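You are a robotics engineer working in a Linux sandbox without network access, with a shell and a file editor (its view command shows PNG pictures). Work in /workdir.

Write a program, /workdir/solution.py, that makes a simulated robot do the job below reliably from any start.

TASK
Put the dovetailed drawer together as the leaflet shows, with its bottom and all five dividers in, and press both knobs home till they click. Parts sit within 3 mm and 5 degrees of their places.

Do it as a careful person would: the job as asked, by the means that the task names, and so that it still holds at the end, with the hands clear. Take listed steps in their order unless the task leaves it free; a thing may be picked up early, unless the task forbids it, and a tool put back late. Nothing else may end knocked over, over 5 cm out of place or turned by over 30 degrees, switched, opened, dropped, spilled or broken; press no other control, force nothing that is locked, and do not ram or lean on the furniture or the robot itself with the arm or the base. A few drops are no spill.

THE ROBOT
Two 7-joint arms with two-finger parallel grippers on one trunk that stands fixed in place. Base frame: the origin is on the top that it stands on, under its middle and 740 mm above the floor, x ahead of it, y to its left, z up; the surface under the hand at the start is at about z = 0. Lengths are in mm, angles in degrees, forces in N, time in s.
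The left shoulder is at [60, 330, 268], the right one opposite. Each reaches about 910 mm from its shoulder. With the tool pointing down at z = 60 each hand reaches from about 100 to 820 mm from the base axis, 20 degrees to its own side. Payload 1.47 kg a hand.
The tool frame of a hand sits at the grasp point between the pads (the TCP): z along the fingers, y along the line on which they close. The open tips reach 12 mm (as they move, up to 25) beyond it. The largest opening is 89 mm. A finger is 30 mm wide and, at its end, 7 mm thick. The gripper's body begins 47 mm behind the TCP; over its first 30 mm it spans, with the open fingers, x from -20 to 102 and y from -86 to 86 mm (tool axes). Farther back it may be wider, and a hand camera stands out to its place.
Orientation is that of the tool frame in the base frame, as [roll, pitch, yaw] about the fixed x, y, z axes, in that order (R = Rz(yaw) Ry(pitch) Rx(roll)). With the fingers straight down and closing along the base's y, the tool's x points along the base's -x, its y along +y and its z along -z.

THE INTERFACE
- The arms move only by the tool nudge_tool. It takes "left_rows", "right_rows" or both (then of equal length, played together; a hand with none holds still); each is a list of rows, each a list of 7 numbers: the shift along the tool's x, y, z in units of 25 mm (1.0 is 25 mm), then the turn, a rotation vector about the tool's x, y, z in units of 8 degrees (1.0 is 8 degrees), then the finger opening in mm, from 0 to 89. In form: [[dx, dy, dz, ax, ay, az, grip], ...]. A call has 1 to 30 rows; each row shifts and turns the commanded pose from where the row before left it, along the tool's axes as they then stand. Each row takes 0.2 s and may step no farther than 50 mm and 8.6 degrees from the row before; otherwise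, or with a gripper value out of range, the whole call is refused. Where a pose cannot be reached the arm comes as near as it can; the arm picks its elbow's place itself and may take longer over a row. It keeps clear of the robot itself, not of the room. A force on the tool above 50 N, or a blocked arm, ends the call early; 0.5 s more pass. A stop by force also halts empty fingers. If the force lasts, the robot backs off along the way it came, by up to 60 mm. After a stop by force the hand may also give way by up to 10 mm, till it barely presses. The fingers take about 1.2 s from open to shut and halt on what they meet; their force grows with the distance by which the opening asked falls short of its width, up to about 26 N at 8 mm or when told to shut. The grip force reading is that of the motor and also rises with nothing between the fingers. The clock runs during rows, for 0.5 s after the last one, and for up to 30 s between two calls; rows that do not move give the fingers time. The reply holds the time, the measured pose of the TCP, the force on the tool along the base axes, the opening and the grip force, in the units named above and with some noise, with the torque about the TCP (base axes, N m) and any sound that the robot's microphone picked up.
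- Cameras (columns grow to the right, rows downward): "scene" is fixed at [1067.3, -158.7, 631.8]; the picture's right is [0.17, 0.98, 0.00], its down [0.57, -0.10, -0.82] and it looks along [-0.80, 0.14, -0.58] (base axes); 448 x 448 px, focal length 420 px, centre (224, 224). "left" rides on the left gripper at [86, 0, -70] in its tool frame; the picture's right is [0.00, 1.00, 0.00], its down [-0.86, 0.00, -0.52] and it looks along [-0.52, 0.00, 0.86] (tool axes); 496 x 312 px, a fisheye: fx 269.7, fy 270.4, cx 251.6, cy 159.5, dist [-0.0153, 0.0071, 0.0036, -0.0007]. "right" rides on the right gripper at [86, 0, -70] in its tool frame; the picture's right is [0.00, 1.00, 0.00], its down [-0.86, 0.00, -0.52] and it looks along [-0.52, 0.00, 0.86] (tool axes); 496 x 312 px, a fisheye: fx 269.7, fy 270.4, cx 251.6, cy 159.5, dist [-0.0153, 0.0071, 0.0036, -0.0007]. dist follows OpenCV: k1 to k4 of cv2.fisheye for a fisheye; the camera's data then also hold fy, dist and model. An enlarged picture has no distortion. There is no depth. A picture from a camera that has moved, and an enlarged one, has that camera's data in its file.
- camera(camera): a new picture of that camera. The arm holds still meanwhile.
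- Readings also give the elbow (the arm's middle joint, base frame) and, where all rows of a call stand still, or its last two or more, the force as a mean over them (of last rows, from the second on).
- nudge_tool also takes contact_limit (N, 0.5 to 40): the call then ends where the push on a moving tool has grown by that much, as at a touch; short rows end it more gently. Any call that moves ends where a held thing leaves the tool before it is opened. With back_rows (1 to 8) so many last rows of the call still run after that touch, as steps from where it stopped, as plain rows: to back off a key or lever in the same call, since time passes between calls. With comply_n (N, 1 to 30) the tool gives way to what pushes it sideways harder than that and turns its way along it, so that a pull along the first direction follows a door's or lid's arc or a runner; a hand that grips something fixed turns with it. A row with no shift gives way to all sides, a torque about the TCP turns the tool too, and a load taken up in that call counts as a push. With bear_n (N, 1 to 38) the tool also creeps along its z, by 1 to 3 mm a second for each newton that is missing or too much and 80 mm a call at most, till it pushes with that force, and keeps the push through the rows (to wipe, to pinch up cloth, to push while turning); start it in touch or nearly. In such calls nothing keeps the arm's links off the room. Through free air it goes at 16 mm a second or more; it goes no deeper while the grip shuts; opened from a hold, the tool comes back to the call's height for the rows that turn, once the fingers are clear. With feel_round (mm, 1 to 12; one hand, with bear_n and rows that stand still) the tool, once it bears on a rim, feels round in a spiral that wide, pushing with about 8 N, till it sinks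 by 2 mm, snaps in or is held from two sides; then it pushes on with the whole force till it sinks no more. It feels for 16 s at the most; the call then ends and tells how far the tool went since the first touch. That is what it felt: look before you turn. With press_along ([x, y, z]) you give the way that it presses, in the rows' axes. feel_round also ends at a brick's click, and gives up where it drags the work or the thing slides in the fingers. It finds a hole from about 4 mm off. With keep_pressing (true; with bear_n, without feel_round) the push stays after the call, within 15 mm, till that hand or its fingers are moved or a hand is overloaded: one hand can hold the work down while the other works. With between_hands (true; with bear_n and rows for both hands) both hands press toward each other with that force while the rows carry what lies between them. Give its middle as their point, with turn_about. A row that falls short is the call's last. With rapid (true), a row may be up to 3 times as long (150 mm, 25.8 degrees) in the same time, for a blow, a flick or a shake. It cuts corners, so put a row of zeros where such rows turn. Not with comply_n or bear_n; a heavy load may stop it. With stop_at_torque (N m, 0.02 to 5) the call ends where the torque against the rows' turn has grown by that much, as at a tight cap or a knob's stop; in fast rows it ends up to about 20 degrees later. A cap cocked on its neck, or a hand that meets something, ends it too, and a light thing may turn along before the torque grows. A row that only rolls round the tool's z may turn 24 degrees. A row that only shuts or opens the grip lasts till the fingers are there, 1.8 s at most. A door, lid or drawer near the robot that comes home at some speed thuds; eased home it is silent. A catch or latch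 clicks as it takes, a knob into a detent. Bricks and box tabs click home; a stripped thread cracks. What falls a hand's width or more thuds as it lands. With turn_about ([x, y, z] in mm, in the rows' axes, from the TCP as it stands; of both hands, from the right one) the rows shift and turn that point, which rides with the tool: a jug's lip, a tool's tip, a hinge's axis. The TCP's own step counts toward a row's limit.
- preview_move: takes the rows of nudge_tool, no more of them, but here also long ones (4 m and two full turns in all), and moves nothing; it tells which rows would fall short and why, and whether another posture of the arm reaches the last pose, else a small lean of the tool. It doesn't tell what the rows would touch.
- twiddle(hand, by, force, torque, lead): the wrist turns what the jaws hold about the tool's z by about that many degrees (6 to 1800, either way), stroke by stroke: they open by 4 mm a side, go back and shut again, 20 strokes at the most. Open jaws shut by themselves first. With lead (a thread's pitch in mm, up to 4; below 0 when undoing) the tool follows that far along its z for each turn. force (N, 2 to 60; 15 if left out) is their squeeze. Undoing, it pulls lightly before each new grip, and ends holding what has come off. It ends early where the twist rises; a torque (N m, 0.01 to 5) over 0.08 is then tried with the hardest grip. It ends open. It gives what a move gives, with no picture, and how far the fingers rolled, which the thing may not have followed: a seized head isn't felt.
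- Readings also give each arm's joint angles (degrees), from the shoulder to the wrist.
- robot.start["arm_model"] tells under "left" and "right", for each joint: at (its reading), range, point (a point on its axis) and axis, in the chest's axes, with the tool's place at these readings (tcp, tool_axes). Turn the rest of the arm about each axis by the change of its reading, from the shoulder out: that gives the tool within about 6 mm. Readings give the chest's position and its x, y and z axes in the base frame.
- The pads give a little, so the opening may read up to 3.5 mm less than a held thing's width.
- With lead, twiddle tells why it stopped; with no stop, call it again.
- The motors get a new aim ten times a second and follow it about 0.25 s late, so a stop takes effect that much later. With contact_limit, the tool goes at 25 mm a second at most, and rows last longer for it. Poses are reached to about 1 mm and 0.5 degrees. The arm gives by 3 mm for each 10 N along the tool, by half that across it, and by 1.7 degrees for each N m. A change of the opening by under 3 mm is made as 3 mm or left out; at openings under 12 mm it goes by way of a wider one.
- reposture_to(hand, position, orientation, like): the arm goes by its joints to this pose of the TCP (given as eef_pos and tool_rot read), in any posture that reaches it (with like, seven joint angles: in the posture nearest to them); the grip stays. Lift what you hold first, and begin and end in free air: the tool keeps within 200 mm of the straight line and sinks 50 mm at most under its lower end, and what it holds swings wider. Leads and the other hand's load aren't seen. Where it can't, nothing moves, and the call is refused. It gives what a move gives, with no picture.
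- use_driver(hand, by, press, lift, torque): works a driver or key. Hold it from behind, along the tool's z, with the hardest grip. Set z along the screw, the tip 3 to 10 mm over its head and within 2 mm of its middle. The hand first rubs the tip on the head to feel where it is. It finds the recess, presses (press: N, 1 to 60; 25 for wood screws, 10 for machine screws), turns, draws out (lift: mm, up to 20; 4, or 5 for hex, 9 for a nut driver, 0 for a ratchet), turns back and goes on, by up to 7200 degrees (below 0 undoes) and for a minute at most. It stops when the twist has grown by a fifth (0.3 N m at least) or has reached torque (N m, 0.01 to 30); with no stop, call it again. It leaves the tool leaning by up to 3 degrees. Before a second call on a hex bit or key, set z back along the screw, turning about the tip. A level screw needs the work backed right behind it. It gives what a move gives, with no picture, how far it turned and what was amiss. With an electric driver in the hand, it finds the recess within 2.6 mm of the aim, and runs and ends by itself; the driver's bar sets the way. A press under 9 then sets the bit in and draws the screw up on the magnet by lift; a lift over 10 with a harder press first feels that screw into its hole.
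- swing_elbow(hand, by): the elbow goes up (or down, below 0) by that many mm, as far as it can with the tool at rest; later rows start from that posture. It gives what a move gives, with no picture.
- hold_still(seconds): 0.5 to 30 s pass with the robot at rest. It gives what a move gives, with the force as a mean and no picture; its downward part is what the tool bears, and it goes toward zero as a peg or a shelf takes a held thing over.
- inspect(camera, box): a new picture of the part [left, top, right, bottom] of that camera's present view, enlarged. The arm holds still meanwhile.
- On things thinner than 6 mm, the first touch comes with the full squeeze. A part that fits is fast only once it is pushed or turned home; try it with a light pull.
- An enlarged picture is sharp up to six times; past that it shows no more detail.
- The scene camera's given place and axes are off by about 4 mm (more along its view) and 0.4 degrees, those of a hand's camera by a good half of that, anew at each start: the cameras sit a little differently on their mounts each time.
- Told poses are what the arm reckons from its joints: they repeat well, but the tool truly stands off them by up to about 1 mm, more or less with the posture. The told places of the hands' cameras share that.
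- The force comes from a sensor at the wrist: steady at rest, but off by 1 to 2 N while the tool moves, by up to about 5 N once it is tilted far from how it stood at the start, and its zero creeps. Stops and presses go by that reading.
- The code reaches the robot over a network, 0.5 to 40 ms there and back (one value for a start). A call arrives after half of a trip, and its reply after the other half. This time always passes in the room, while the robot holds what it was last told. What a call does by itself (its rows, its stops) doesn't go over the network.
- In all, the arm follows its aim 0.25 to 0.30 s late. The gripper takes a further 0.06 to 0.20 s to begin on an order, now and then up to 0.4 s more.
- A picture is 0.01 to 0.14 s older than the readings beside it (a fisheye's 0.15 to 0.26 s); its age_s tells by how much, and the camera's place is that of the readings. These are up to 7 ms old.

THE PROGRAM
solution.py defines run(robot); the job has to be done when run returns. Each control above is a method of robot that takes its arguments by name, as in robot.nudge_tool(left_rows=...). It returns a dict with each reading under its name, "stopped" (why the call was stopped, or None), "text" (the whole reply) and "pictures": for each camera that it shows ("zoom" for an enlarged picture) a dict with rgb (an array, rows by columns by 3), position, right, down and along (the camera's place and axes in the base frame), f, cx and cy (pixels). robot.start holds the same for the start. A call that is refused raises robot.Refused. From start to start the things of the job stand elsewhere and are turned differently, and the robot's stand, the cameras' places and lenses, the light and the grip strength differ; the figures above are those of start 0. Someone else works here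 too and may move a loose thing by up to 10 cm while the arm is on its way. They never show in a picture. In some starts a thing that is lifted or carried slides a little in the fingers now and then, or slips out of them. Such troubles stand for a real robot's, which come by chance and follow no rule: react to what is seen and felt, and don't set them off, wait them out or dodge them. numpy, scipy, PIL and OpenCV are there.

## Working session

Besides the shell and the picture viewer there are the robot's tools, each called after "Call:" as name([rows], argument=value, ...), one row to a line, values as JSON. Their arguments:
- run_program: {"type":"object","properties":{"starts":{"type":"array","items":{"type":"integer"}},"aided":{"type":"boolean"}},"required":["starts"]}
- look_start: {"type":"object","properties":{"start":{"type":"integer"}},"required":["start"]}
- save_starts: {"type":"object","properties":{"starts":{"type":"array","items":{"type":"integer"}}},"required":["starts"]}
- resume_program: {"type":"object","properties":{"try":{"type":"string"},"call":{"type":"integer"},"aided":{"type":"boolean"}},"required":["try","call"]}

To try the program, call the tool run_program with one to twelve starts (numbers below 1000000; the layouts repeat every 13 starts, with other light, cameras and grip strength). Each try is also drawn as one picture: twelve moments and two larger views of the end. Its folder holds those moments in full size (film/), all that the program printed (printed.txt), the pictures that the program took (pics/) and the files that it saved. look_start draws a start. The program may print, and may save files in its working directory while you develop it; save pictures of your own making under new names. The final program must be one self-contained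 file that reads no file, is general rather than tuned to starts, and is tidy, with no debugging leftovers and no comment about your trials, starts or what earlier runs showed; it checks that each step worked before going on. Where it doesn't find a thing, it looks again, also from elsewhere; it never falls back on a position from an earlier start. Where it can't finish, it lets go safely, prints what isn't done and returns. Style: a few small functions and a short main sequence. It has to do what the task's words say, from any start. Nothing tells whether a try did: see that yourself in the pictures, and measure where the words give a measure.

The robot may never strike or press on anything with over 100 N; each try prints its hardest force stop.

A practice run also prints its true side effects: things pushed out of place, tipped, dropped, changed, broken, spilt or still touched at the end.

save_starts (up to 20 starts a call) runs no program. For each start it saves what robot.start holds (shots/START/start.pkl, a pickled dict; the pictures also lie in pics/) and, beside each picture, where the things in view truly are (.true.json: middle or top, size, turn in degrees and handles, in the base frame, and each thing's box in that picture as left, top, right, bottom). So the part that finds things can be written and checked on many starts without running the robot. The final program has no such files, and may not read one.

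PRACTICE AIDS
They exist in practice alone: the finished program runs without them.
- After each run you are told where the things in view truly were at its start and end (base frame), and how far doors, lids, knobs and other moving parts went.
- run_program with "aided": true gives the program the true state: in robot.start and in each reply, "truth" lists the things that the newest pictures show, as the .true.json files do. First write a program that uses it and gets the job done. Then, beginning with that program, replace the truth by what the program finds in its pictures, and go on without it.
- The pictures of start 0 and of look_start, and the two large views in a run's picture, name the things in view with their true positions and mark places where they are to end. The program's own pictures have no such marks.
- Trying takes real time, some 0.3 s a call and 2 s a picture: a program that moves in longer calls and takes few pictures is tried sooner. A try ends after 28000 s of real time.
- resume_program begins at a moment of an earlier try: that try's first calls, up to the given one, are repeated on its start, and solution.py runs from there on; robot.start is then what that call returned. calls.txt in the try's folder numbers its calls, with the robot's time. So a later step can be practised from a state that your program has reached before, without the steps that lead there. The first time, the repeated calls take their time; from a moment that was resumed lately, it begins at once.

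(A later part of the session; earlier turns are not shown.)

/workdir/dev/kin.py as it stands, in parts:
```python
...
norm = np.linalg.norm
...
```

View /workdir/start0/pics/000_scene.png

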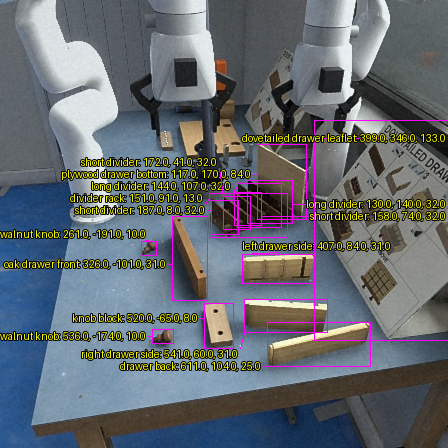

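```bash
cd /workdir && ls runs/013_start14 runs/013_start14/pics | head -80; cat dev/e8.py; cat mont.py; python3 -c "
import json;d=json.load(open('shots/9/pics/'+sorted(__import__('os').listdir('shots/9/pics'))[-1])) if 0 else None
import os;print(os.listdir('shots/9'),os.listdir('shots/9/pics'))"
```

```text
runs/013_start14:
calls.txt
film
film.png
g_drawe0.pkl
g_drawe1.pkl
g_left0.pkl
g_left1.pkl
g_right0.pkl
g_right1.pkl
h_drawe.pkl
h_left.pkl
h_right.pkl
pics
printed.txt
solution.py
v_left0.pkl
v_left1.pkl
v_right0.pkl
v_right1.pkl
v_start.pkl
x.pkl

runs/013_start14/pics:
000_left.json
000_left.png
000_right.json
000_right.png
000_scene.json
000_scene.png
004_left.json
004_left.png
009_left.json
009_left.png
016_right.json
016_right.png
020_right.json
020_right.png
026_right.json
026_right.png
032_right.json
032_right.png
036_right.json
036_right.png
043_right.json
043_right.png
049_right.json
049_right.png
055_right.json
055_right.png
058_right.json
058_right.png
066_right.json
066_right.png
072_right.json
072_right.png
078_right.json
078_right.png
081_right.json
081_right.png
088_right.json
088_right.png
089_scene.json
089_scene.png
import time
def run(robot):
    b=Bot(robot); r=robot.start
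    C={h:Chain(r['arm_model'][h],np.array(r['chest position'])) for h in('left','right')}
    known={}
    def note(rr):
        for t in rr.get('truth') or []:
            if 'divider' in t['name'] and 'rack' not in t['name'] or 'knob' in t['name'] and 'block' not in t['name'] or 'hinge' in t['name']: continue
            o=known.get(t['name'])
            if o and np.linalg.norm(np.subtract(o['centre'],t['centre']))>4 and t['name']!=b.held: print('MOVED',t['name'],o['centre'],o['yaw'],'->',t['centre'],t['yaw'],t['tilt'],'t',rr['time'])
            known[t['name']]=t
    b.held=None; note(r)
    def best(h,T):
        c=C[h];q,ok=c.solve(T,c.seeds(T)); q0=np.array(b.last[h+'_joint angles']); s=c.strain(q)+1e3*~ok+abs(q-q0).max(1)/300; return q[s.argmin()],s.min()
    def go(h,T):
        q,s=best(h,T); q0=np.array(b.last[h+'_joint angles']); n=int(abs(q-q0).max()//90)+1
        for k in range(1,n+1):
            qq=q0+(q-q0)*k/n; P=C[h].links(qq[None])[0,7]
            try:
                b.last=robot.reposture_to(hand=h,position=P[:3,3].tolist(),orientation=Rot.from_matrix(P[:3,:3]).as_euler('xyz',degrees=True).tolist(),like=qq.tolist())
                b.cmd[h]=P
                if b.last['stopped']: print('STOPPED',b.last['stopped']); b.cmd[h]=b.tcp(h); return False
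            except robot.Refused as e: print('refused',h,e,qq); return False
        return True
    def look(h,name):
        b.last=robot.hold_still(seconds=0.5); rr=robot.camera(camera=h); note(rr)
        pickle.dump({k:v for k,v in rr.items()},open(name+'.pkl','wb')); return rr
    f=known['oak drawer front']; rack=known.get('divider rack') or known['plywood drawer bottom']
    cen=lambda *n: np.mean([known[k]['centre'] for k in n],0)
    park={'left':pose([230,420,380],down(30)),'right':pose([230,-420,380],down(-30))}
    if f['centre'][1]>200: park['left']=pose([330,430,400],down(0)); park['right']=pose([330,-330,380],down(0))
    pickle.dump(r,open('v_start.pkl','wb'))
    spots={'left':[cen('plywood drawer bottom','short divider' if 0 else 'oak drawer front'),np.array(rack['centre'])],'right':[cen('oak drawer front','left drawer side'),cen('drawer back','left drawer side','right drawer side')]}
    if f['centre'][1]>200: spots={'left':[spots['right'][1],spots['right'][0],np.array([200,200,0])],'right':[np.array([250,130,0]),np.array([350,250,0])]}
    go('right',park['right'])
    for h in('left','right'):
        for i,p in enumerate(spots[h]):
            yaw=np.degrees(np.arctan2(p[1]-(330 if h=='left' else -330),p[0]-60)); yaw=np.clip(yaw,-50,50)*0.6
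            go(h,view([p[0],p[1],0],yaw,88,420)); look(h,f'v_{h}{i}')
        go(h,park[h])
    h='right' if f['centre'][1]<200 else 'left'
    for name,dy,z in(('left drawer side',90,66),('drawer back',0,54),('right drawer side',90,66)):
        t=known[name]; c=t['centre']; yaw=t['yaw']+dy
        if name=='drawer back': yaw=min((yaw,yaw+180),key=lambda y:best(h,pose([c[0],c[1],170],down(y)))[1])
        go(h,pose([c[0],c[1],300],down(yaw))); b.move(h,pose([c[0],c[1],190],down(yaw)),grip=34,wait=2); look(h,'h_'+name[:5].strip())
        t=known[name]; c=t['centre']; yaw=yaw+((t['yaw']+dy-yaw+90)%180-90)
        b.move(h,pose([c[0],c[1],190],down(yaw)),pose([c[0],c[1],z],down(yaw)),wait=1); b.move(h,grip=0,wait=2); b.held=name
        ok=b.move(h,pose([c[0],c[1],190],down(yaw)))
        def inhand(tag):
            rr=look(h,'g_'+name[:5].strip()+tag); t=known[name]
            print(name,tag,'in hand',(inv(b.tcp(h))@[*t['centre'],1])[:3].round(0),'tilt',t['tilt'],'open',b.last[h+'_opening'],b.last[h+'_finger_force'])
        inhand('0')
        m=np.array(f['centre'])
        ok=ok and b.move(h,pose([(c[0]+m[0])/2,(c[1]+m[1])/2,190],down(yaw+20)),pose([c[0],c[1],190],down(yaw)))
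        inhand('1')
        if ok: b.move(h,pose([c[0],c[1],z+10],down(yaw))); b.move(h,pose([c[0],c[1],z-2],down(yaw)),step=4,contact_limit=4)
        b.move(h,grip=34,wait=2); b.move(h,pose([c[0],c[1],190],down(yaw))); look(h,'x'); b.held=None
    note(robot.camera(camera='scene'))
import sys
from PIL import Image, ImageDraw
out=sys.argv[1]; nc=int(sys.argv[2]); fs=sys.argv[3:]
ims=[Image.open(f).convert('RGB') for f in fs]
w=max(i.width for i in ims); h=max(i.height for i in ims)
W=Image.new('RGB',(w*nc,h*((len(ims)+nc-1)//nc)))
for k,i in enumerate(ims):
    ImageDraw.Draw(i).text((3,3),fs[k].split('/')[-1],fill=(255,255,0))
    W.paste(i,(w*(k%nc),h*(k//nc)))
W.save(out)
['start.pkl', 'pics'] ['000_scene.png', '000_left.json', '000_left.png', '000_scene.json', '000_scene.true.json', '000_right.true.json', '000_right.png', '000_left.true.json', '000_right.json']
```

```bash
cd /workdir && python3 - <<'E'
import pickle,glob
from PIL import Image
for s in (13,14,15,16,17,18,19,20,21,23,24,25):
    for f in sorted(glob.glob(f'runs/013_start{s}/v_*[0-9].pkl')):
        r=pickle.load(open(f,'rb'))
        for k,p in r['pictures'].items():
            Image.fromarray(p['rgb']).save(f"pics/s{s}_{f.split('/')[-1][2:-4]}.png")
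r=pickle.load(open('runs/013_start14/v_left0.pkl','rb'))
print(r.keys()); print({k:v for k,v in r['pictures']['left'].items() if k!='rgb'}); print(r['truth'])
E
python3 mont.py pics/m.png 3 pics/s14_left1.png pics/s14_right0.png pics/s14_right1.png pics/s15_left1.png pics/s15_right0.png pics/s15_right1.png pics/s16_left1.png pics/s16_right0.png pics/s16_right1.png  pics/s17_left1.png pics/s17_right0.png pics/s17_right1.png
```

```text
dict_keys(['stopped', 'text', 'taken', 'truth', 'pictures'])
{'position': array([304.7,  64.1, 420. ]), 'right': array([0.4704, 0.8824, 0.    ]), 'down': array([ 0.8819, -0.4701,  0.0365]), 'along': array([ 0.0323, -0.0171, -0.9994]), 'f': 269.7, 'cx': 251.6, 'cy': 159.5, 'fy': 270.4, 'dist': array([-0.0153,  0.0071,  0.0036, -0.0007]), 'model': 'fisheye', 'age_s': 0.221}
[{'name': 'oak drawer front', 'centre': [238.0, -87.0, 31.0], 'size': [232.0, 62.0, 18.0], 'yaw': -92.0, 'tilt': 90, 'foot_top_z': [0.0, 62.0]}, {'name': 'left drawer side', 'centre': [412.0, -253.0, 31.0], 'size': [14.0, 152.0, 62.0], 'yaw': -73.0, 'tilt': 0, 'foot_top_z': [0.0, 62.0]}, {'name': 'right drawer side', 'centre': [355.0, -348.0, 31.0], 'size': [14.0, 152.0, 62.0], 'yaw': -97.0, 'tilt': 0, 'foot_top_z': [0.0, 62.0]}, {'name': 'drawer back', 'centre': [290.0, -400.0, 25.0], 'size': [193.0, 12.0, 50.0], 'yaw': 5.0, 'tilt': 0, 'foot_top_z': [0.0, 50.0]}, {'name': 'plywood drawer bottom', 'centre': [396.0, 201.0, 84.0], 'size': [193.0, 143.0, 5.0], 'yaw': -61.0, 'tilt': 93, 'foot_top_z': [12.0, 155.0]}, {'name': 'long divider', 'centre': [336.0, 168.0, 32.0], 'size': [188.0, 5.0, 40.0], 'yaw': -61.0, 'tilt': 0, 'foot_top_z': [12.0, 52.0]}, {'name': 'long divider', 'centre': [368.0, 186.0, 32.0], 'size': [188.0, 5.0, 40.0], 'yaw': -61.0, 'tilt': 0, 'foot_top_z': [12.0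, 52.0]}, {'name': 'short divider', 'centre': [242.0, 116.0, 32.0], 'size': [117.0, 5.0, 40.0], 'yaw': -61.0, 'tilt': 0, 'foot_top_z': [12.0, 52.0]}, {'name': 'short divider', 'centre': [273.0, 134.0, 32.0], 'size': [117.0, 5.0, 40.0], 'yaw': -61.0, 'tilt': 0, 'foot_top_z': [12.0, 52.0]}, {'name': 'short divider', 'centre': [305.0, 151.0, 32.0], 'size': [117.0, 5.0, 40.0], 'yaw': -61.0, 'tilt': 0, 'foot_top_z': [12.0, 52.0]}, {'name': 'walnut knob', 'centre': [109.0, -159.0, 10.0], 'size': [25.0, 25.0, 37.0], 'yaw': -50.0, 'tilt': 75, 'foot_top_z': [-9.0, 29.0]}, {'name': 'walnut knob', 'centre': [302.0, -193.0, 10.0], 'size': [25.0, 25.0, 37.0], 'yaw': -59.0, 'tilt': 75, 'foot_top_z': [-9.0, 29.0]}, {'name': 'divider rack', 'centre': [320.0, 160.0, 13.0], 'size': [92.0, 216.0, 26.0], 'yaw': -61.0, 'tilt': 0, 'foot_top_z': [0.0, 26.0]}, {'name': 'knob block', 'centre': [235.0, -320.0, 8.0], 'size': [96.0, 40.0, 16.0], 'yaw': -90.0, 'tilt': 0, 'foot_top_z': [0.0, 16.0]}, {'name': 'cup hinge', 'centre': [365.0, 347.0, 38.0], 'size': [60.0, 35.0, 76.0], 'yaw': -78.0, 'tilt': 0, 'foot_top_z': [0.0, 76.0]}, {'name': 'dovetailed drawer leaflet', 'centre': [625.0, -190.0, 133.0], 'size': [420.0, 193.0, 265.0], 'yaw': -95.0, 'tilt': 0, 'foot_top_z': [0.0, 265.0]}]
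```

View /workdir/pics/m.png

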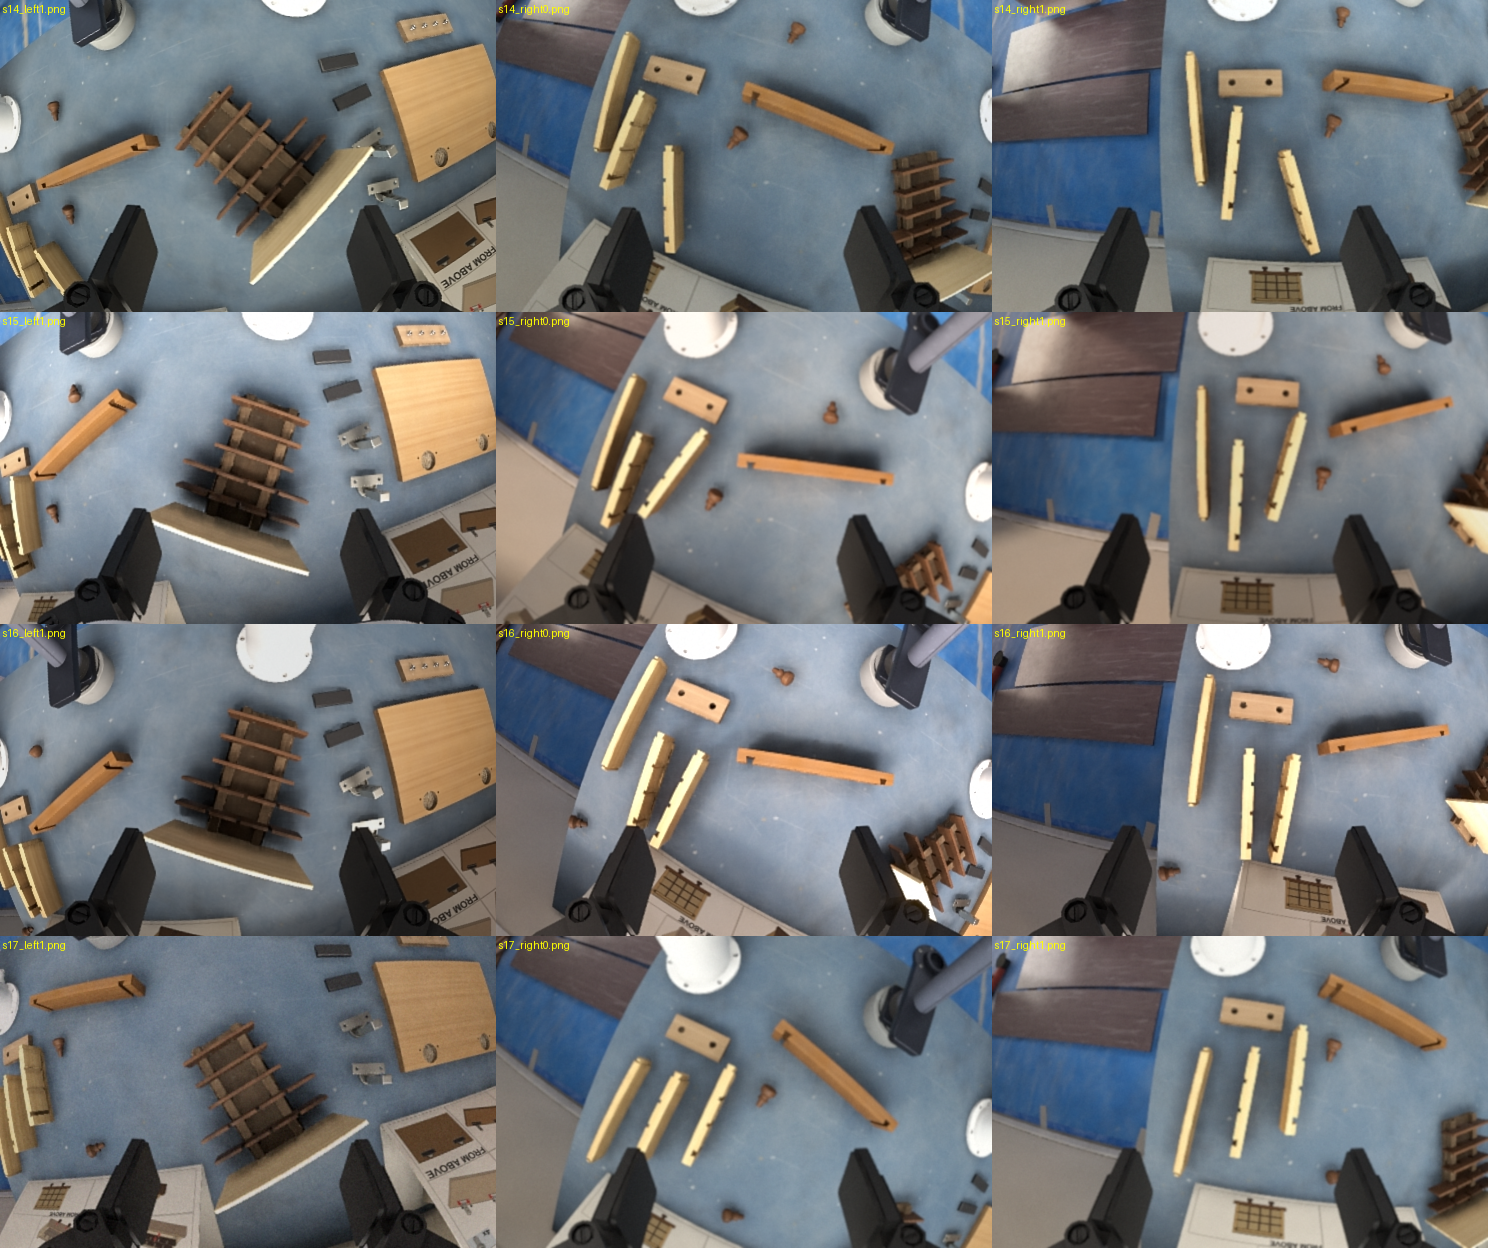

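```bash
cd /workdir && cat > dev/truth.py <<'E'
import pickle,glob,json,numpy as np
def layout(s):
    """union of true things of layout s%13"""
    L=s%13; out=[]
    def add(ts):
        for t in ts:
            if not any(o['name']==t['name'] and np.linalg.norm(np.subtract(o['centre'],t['centre']))<6 for o in out): out.append(t)
    for f in glob.glob(f'/workdir/shots/{L}/pics/*.true.json'):
        d=json.load(open(f)); add(d if isinstance(d,list) else d.get('things',d.get('truth')))
    for f in glob.glob(f'/workdir/runs/013_start{L+13}/v_*.pkl'): add(pickle.load(open(f,'rb'))['truth'])
    return out
E
python3 - <<'E'
import sys; sys.path.insert(0,'dev')
from truth import *
import cv2
ims=[]
for s in range(13):
    im=np.full((400,440,3),255,np.uint8)
    P=lambda x,y:(int(250-y/3),int(330-x/3))
    for g in range(-600,800,100):
        cv2.line(im,P(g,-700),P(g,800),(230,230,230)); cv2.line(im,P(-300,g),P(1000,g),(230,230,230))
    for y in(330,-330): cv2.circle(im,P(60,y),21,(0,0,0))
    cv2.circle(im,P(0,0),20,(0,0,0))
    for t in layout(s):
        a,b,c=t['size']
        if t['tilt']>80: b=c
        y=np.radians(t['yaw']); R=np.array([[np.cos(y),-np.sin(y)],[np.sin(y),np.cos(y)]])
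        q=np.array([[-a,-b],[a,-b],[a,b],[-a,b]])/2@R.T+t['centre'][:2]
        h=t['foot_top_z'][1]
        col=(0,0,255) if h>100 else (0,128,0) if 'knob' in t['name'] else (200,0,0)
        cv2.polylines(im,[np.array([P(*p) for p in q])],True,col)
    cv2.putText(im,str(s),(5,20),0,0.7,(0,0,0)); ims.append(im)
ims+= [np.zeros_like(ims[0])]*3
cv2.imwrite('pics/m.png',np.vstack([np.hstack(ims[i:i+4]) for i in range(0,16,4)]))
E
```

```text
(no output)
```

View /workdir/pics/m.png

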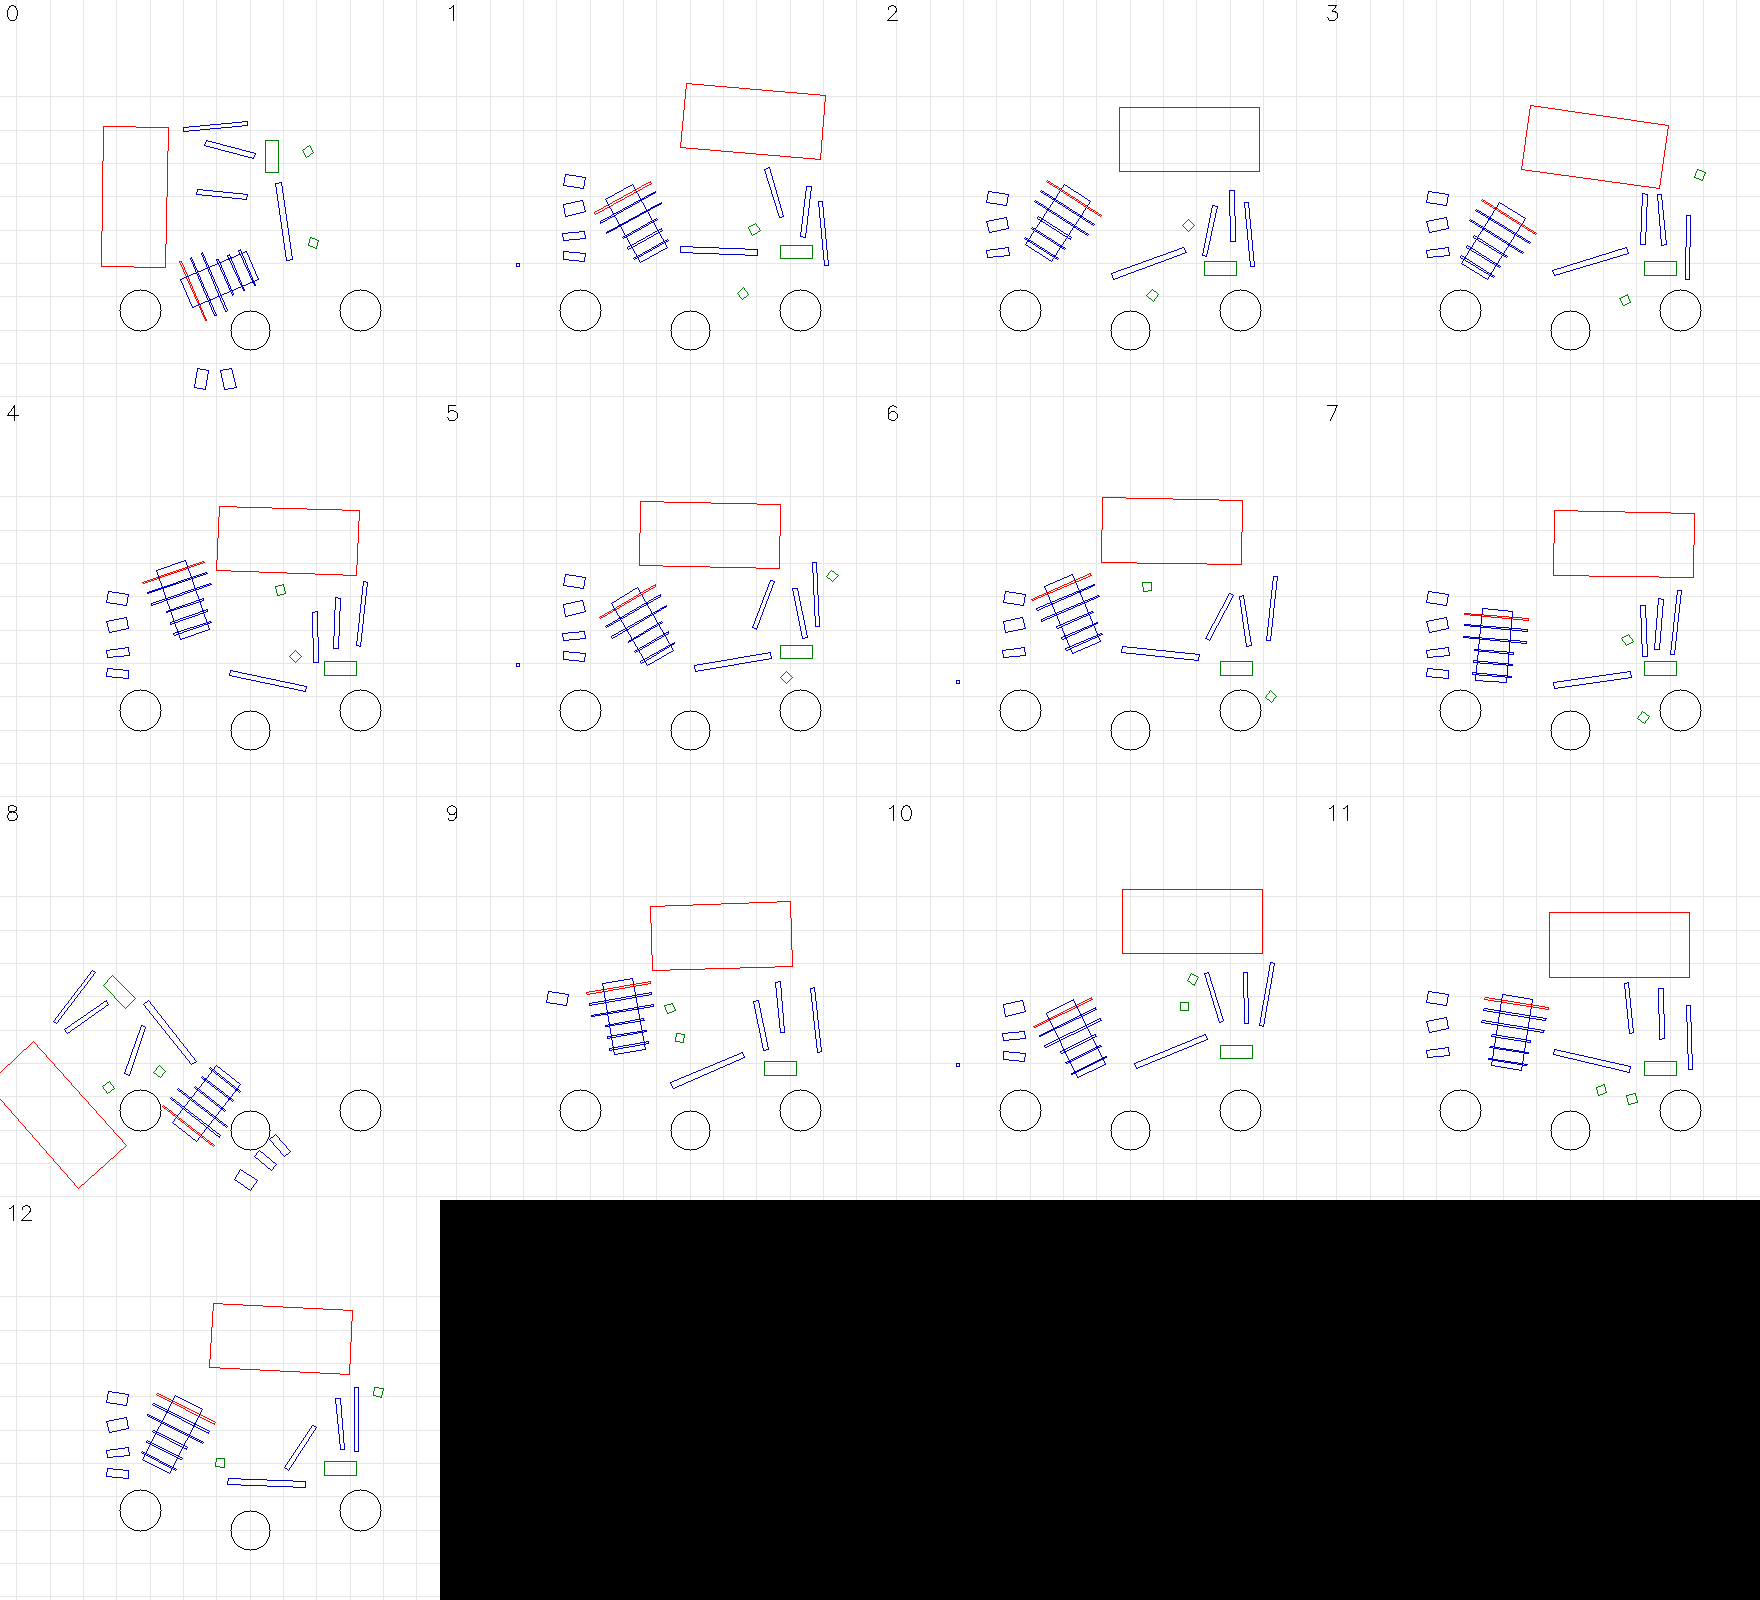

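```bash
cd /workdir && python3 mont.py pics/m.png 3 pics/s13_left0.png pics/s13_left1.png pics/s13_right0.png pics/s13_right1.png pics/s21_left0.png pics/s21_left1.png pics/s21_left2.png pics/s21_right0.png pics/s21_right1.png && python3 mont.py pics/m2.png 3 shots/8/pics/000_scene.png shots/0/pics/000_scene.png shots/9/pics/000_scene.png
```

```text
(no output)
```

View /workdir/pics/m.png

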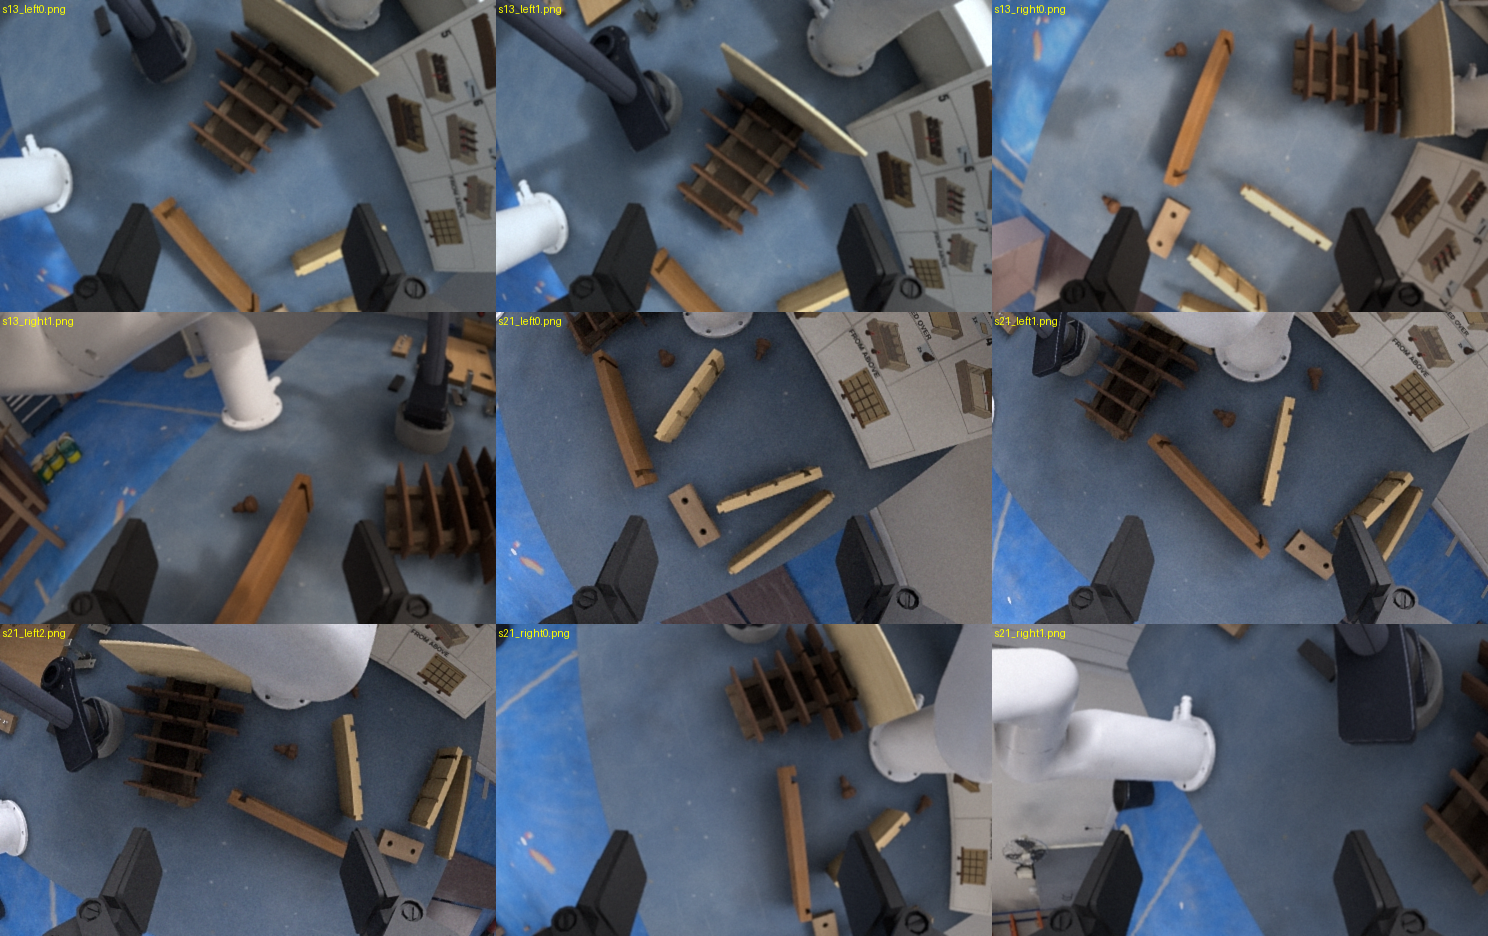

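View /workdir/pics/m2.png

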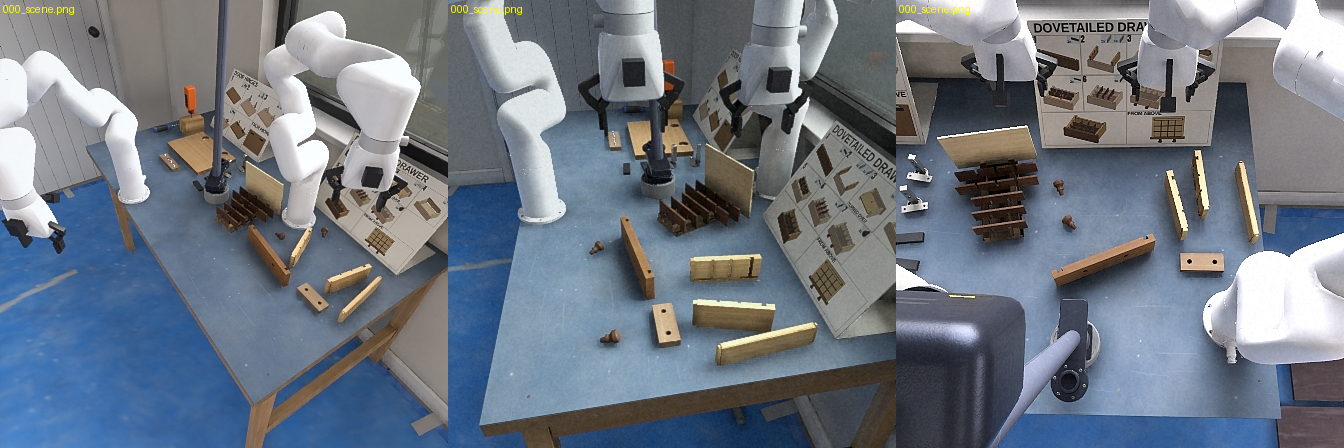

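```bash
cd /workdir && for d in 003 004 005 006 007 008 009 010 011 012; do echo $d $(ls runs/${d}_start9/*.pkl 2>/dev/null | xargs -n1 basename | sed 's/.pkl//'); done; python3 mont.py pics/m.png 3 runs/008_start9/knob_0.png runs/008_start9/knob2_0.png $(ls runs/010_start9/bottom_*.png | head -4)
```

```text
003 fnear fnear_0 fnear_1 ftop ftop_0 ftop_1 lside lside_0 rside rside_0 top top_0
004 held held_0 sideA sideA_0 sideA_1 sideA_2 sideB sideB_0 sideB_1 sideB_2 sideS
005 back_1_0_0 back_1_0_1 back_1_0_2 back_1_0_3 front_1_0_0 front_1_0_1 front_1_0_2 front_1_0_3 side_1_0_0 side_1_0_1 side_1_0_2
006 lefta leftb leftc top top1
007 lift lift0 tilt top top1
008 bottom_0 bottom_1 bottom_2 bottomheld knob knob2 knob2_0 knob_0 long_0 long_1 long_2 longheld rack rack2 rack2_0 rack_0 rack_1 short_0 short_1 short_2 shortheld sidein_0 sidein_1 sidein_2
009
010 botend_0 botend_1 botheld botheld_0 bottom_0 bottom_1 bottom_2 long_0 long_1 long_2 longend_0 longend_1 longheld longheld_0
011 sA_0 sA_1 sA_2 sB_0 sB_1 sB_2 sC_0 sC_1 sD_0 sD_1
012 sB_0 sB_1 sB_2 sD_0basename: missing operand
Try 'basename --help' for more information.
```

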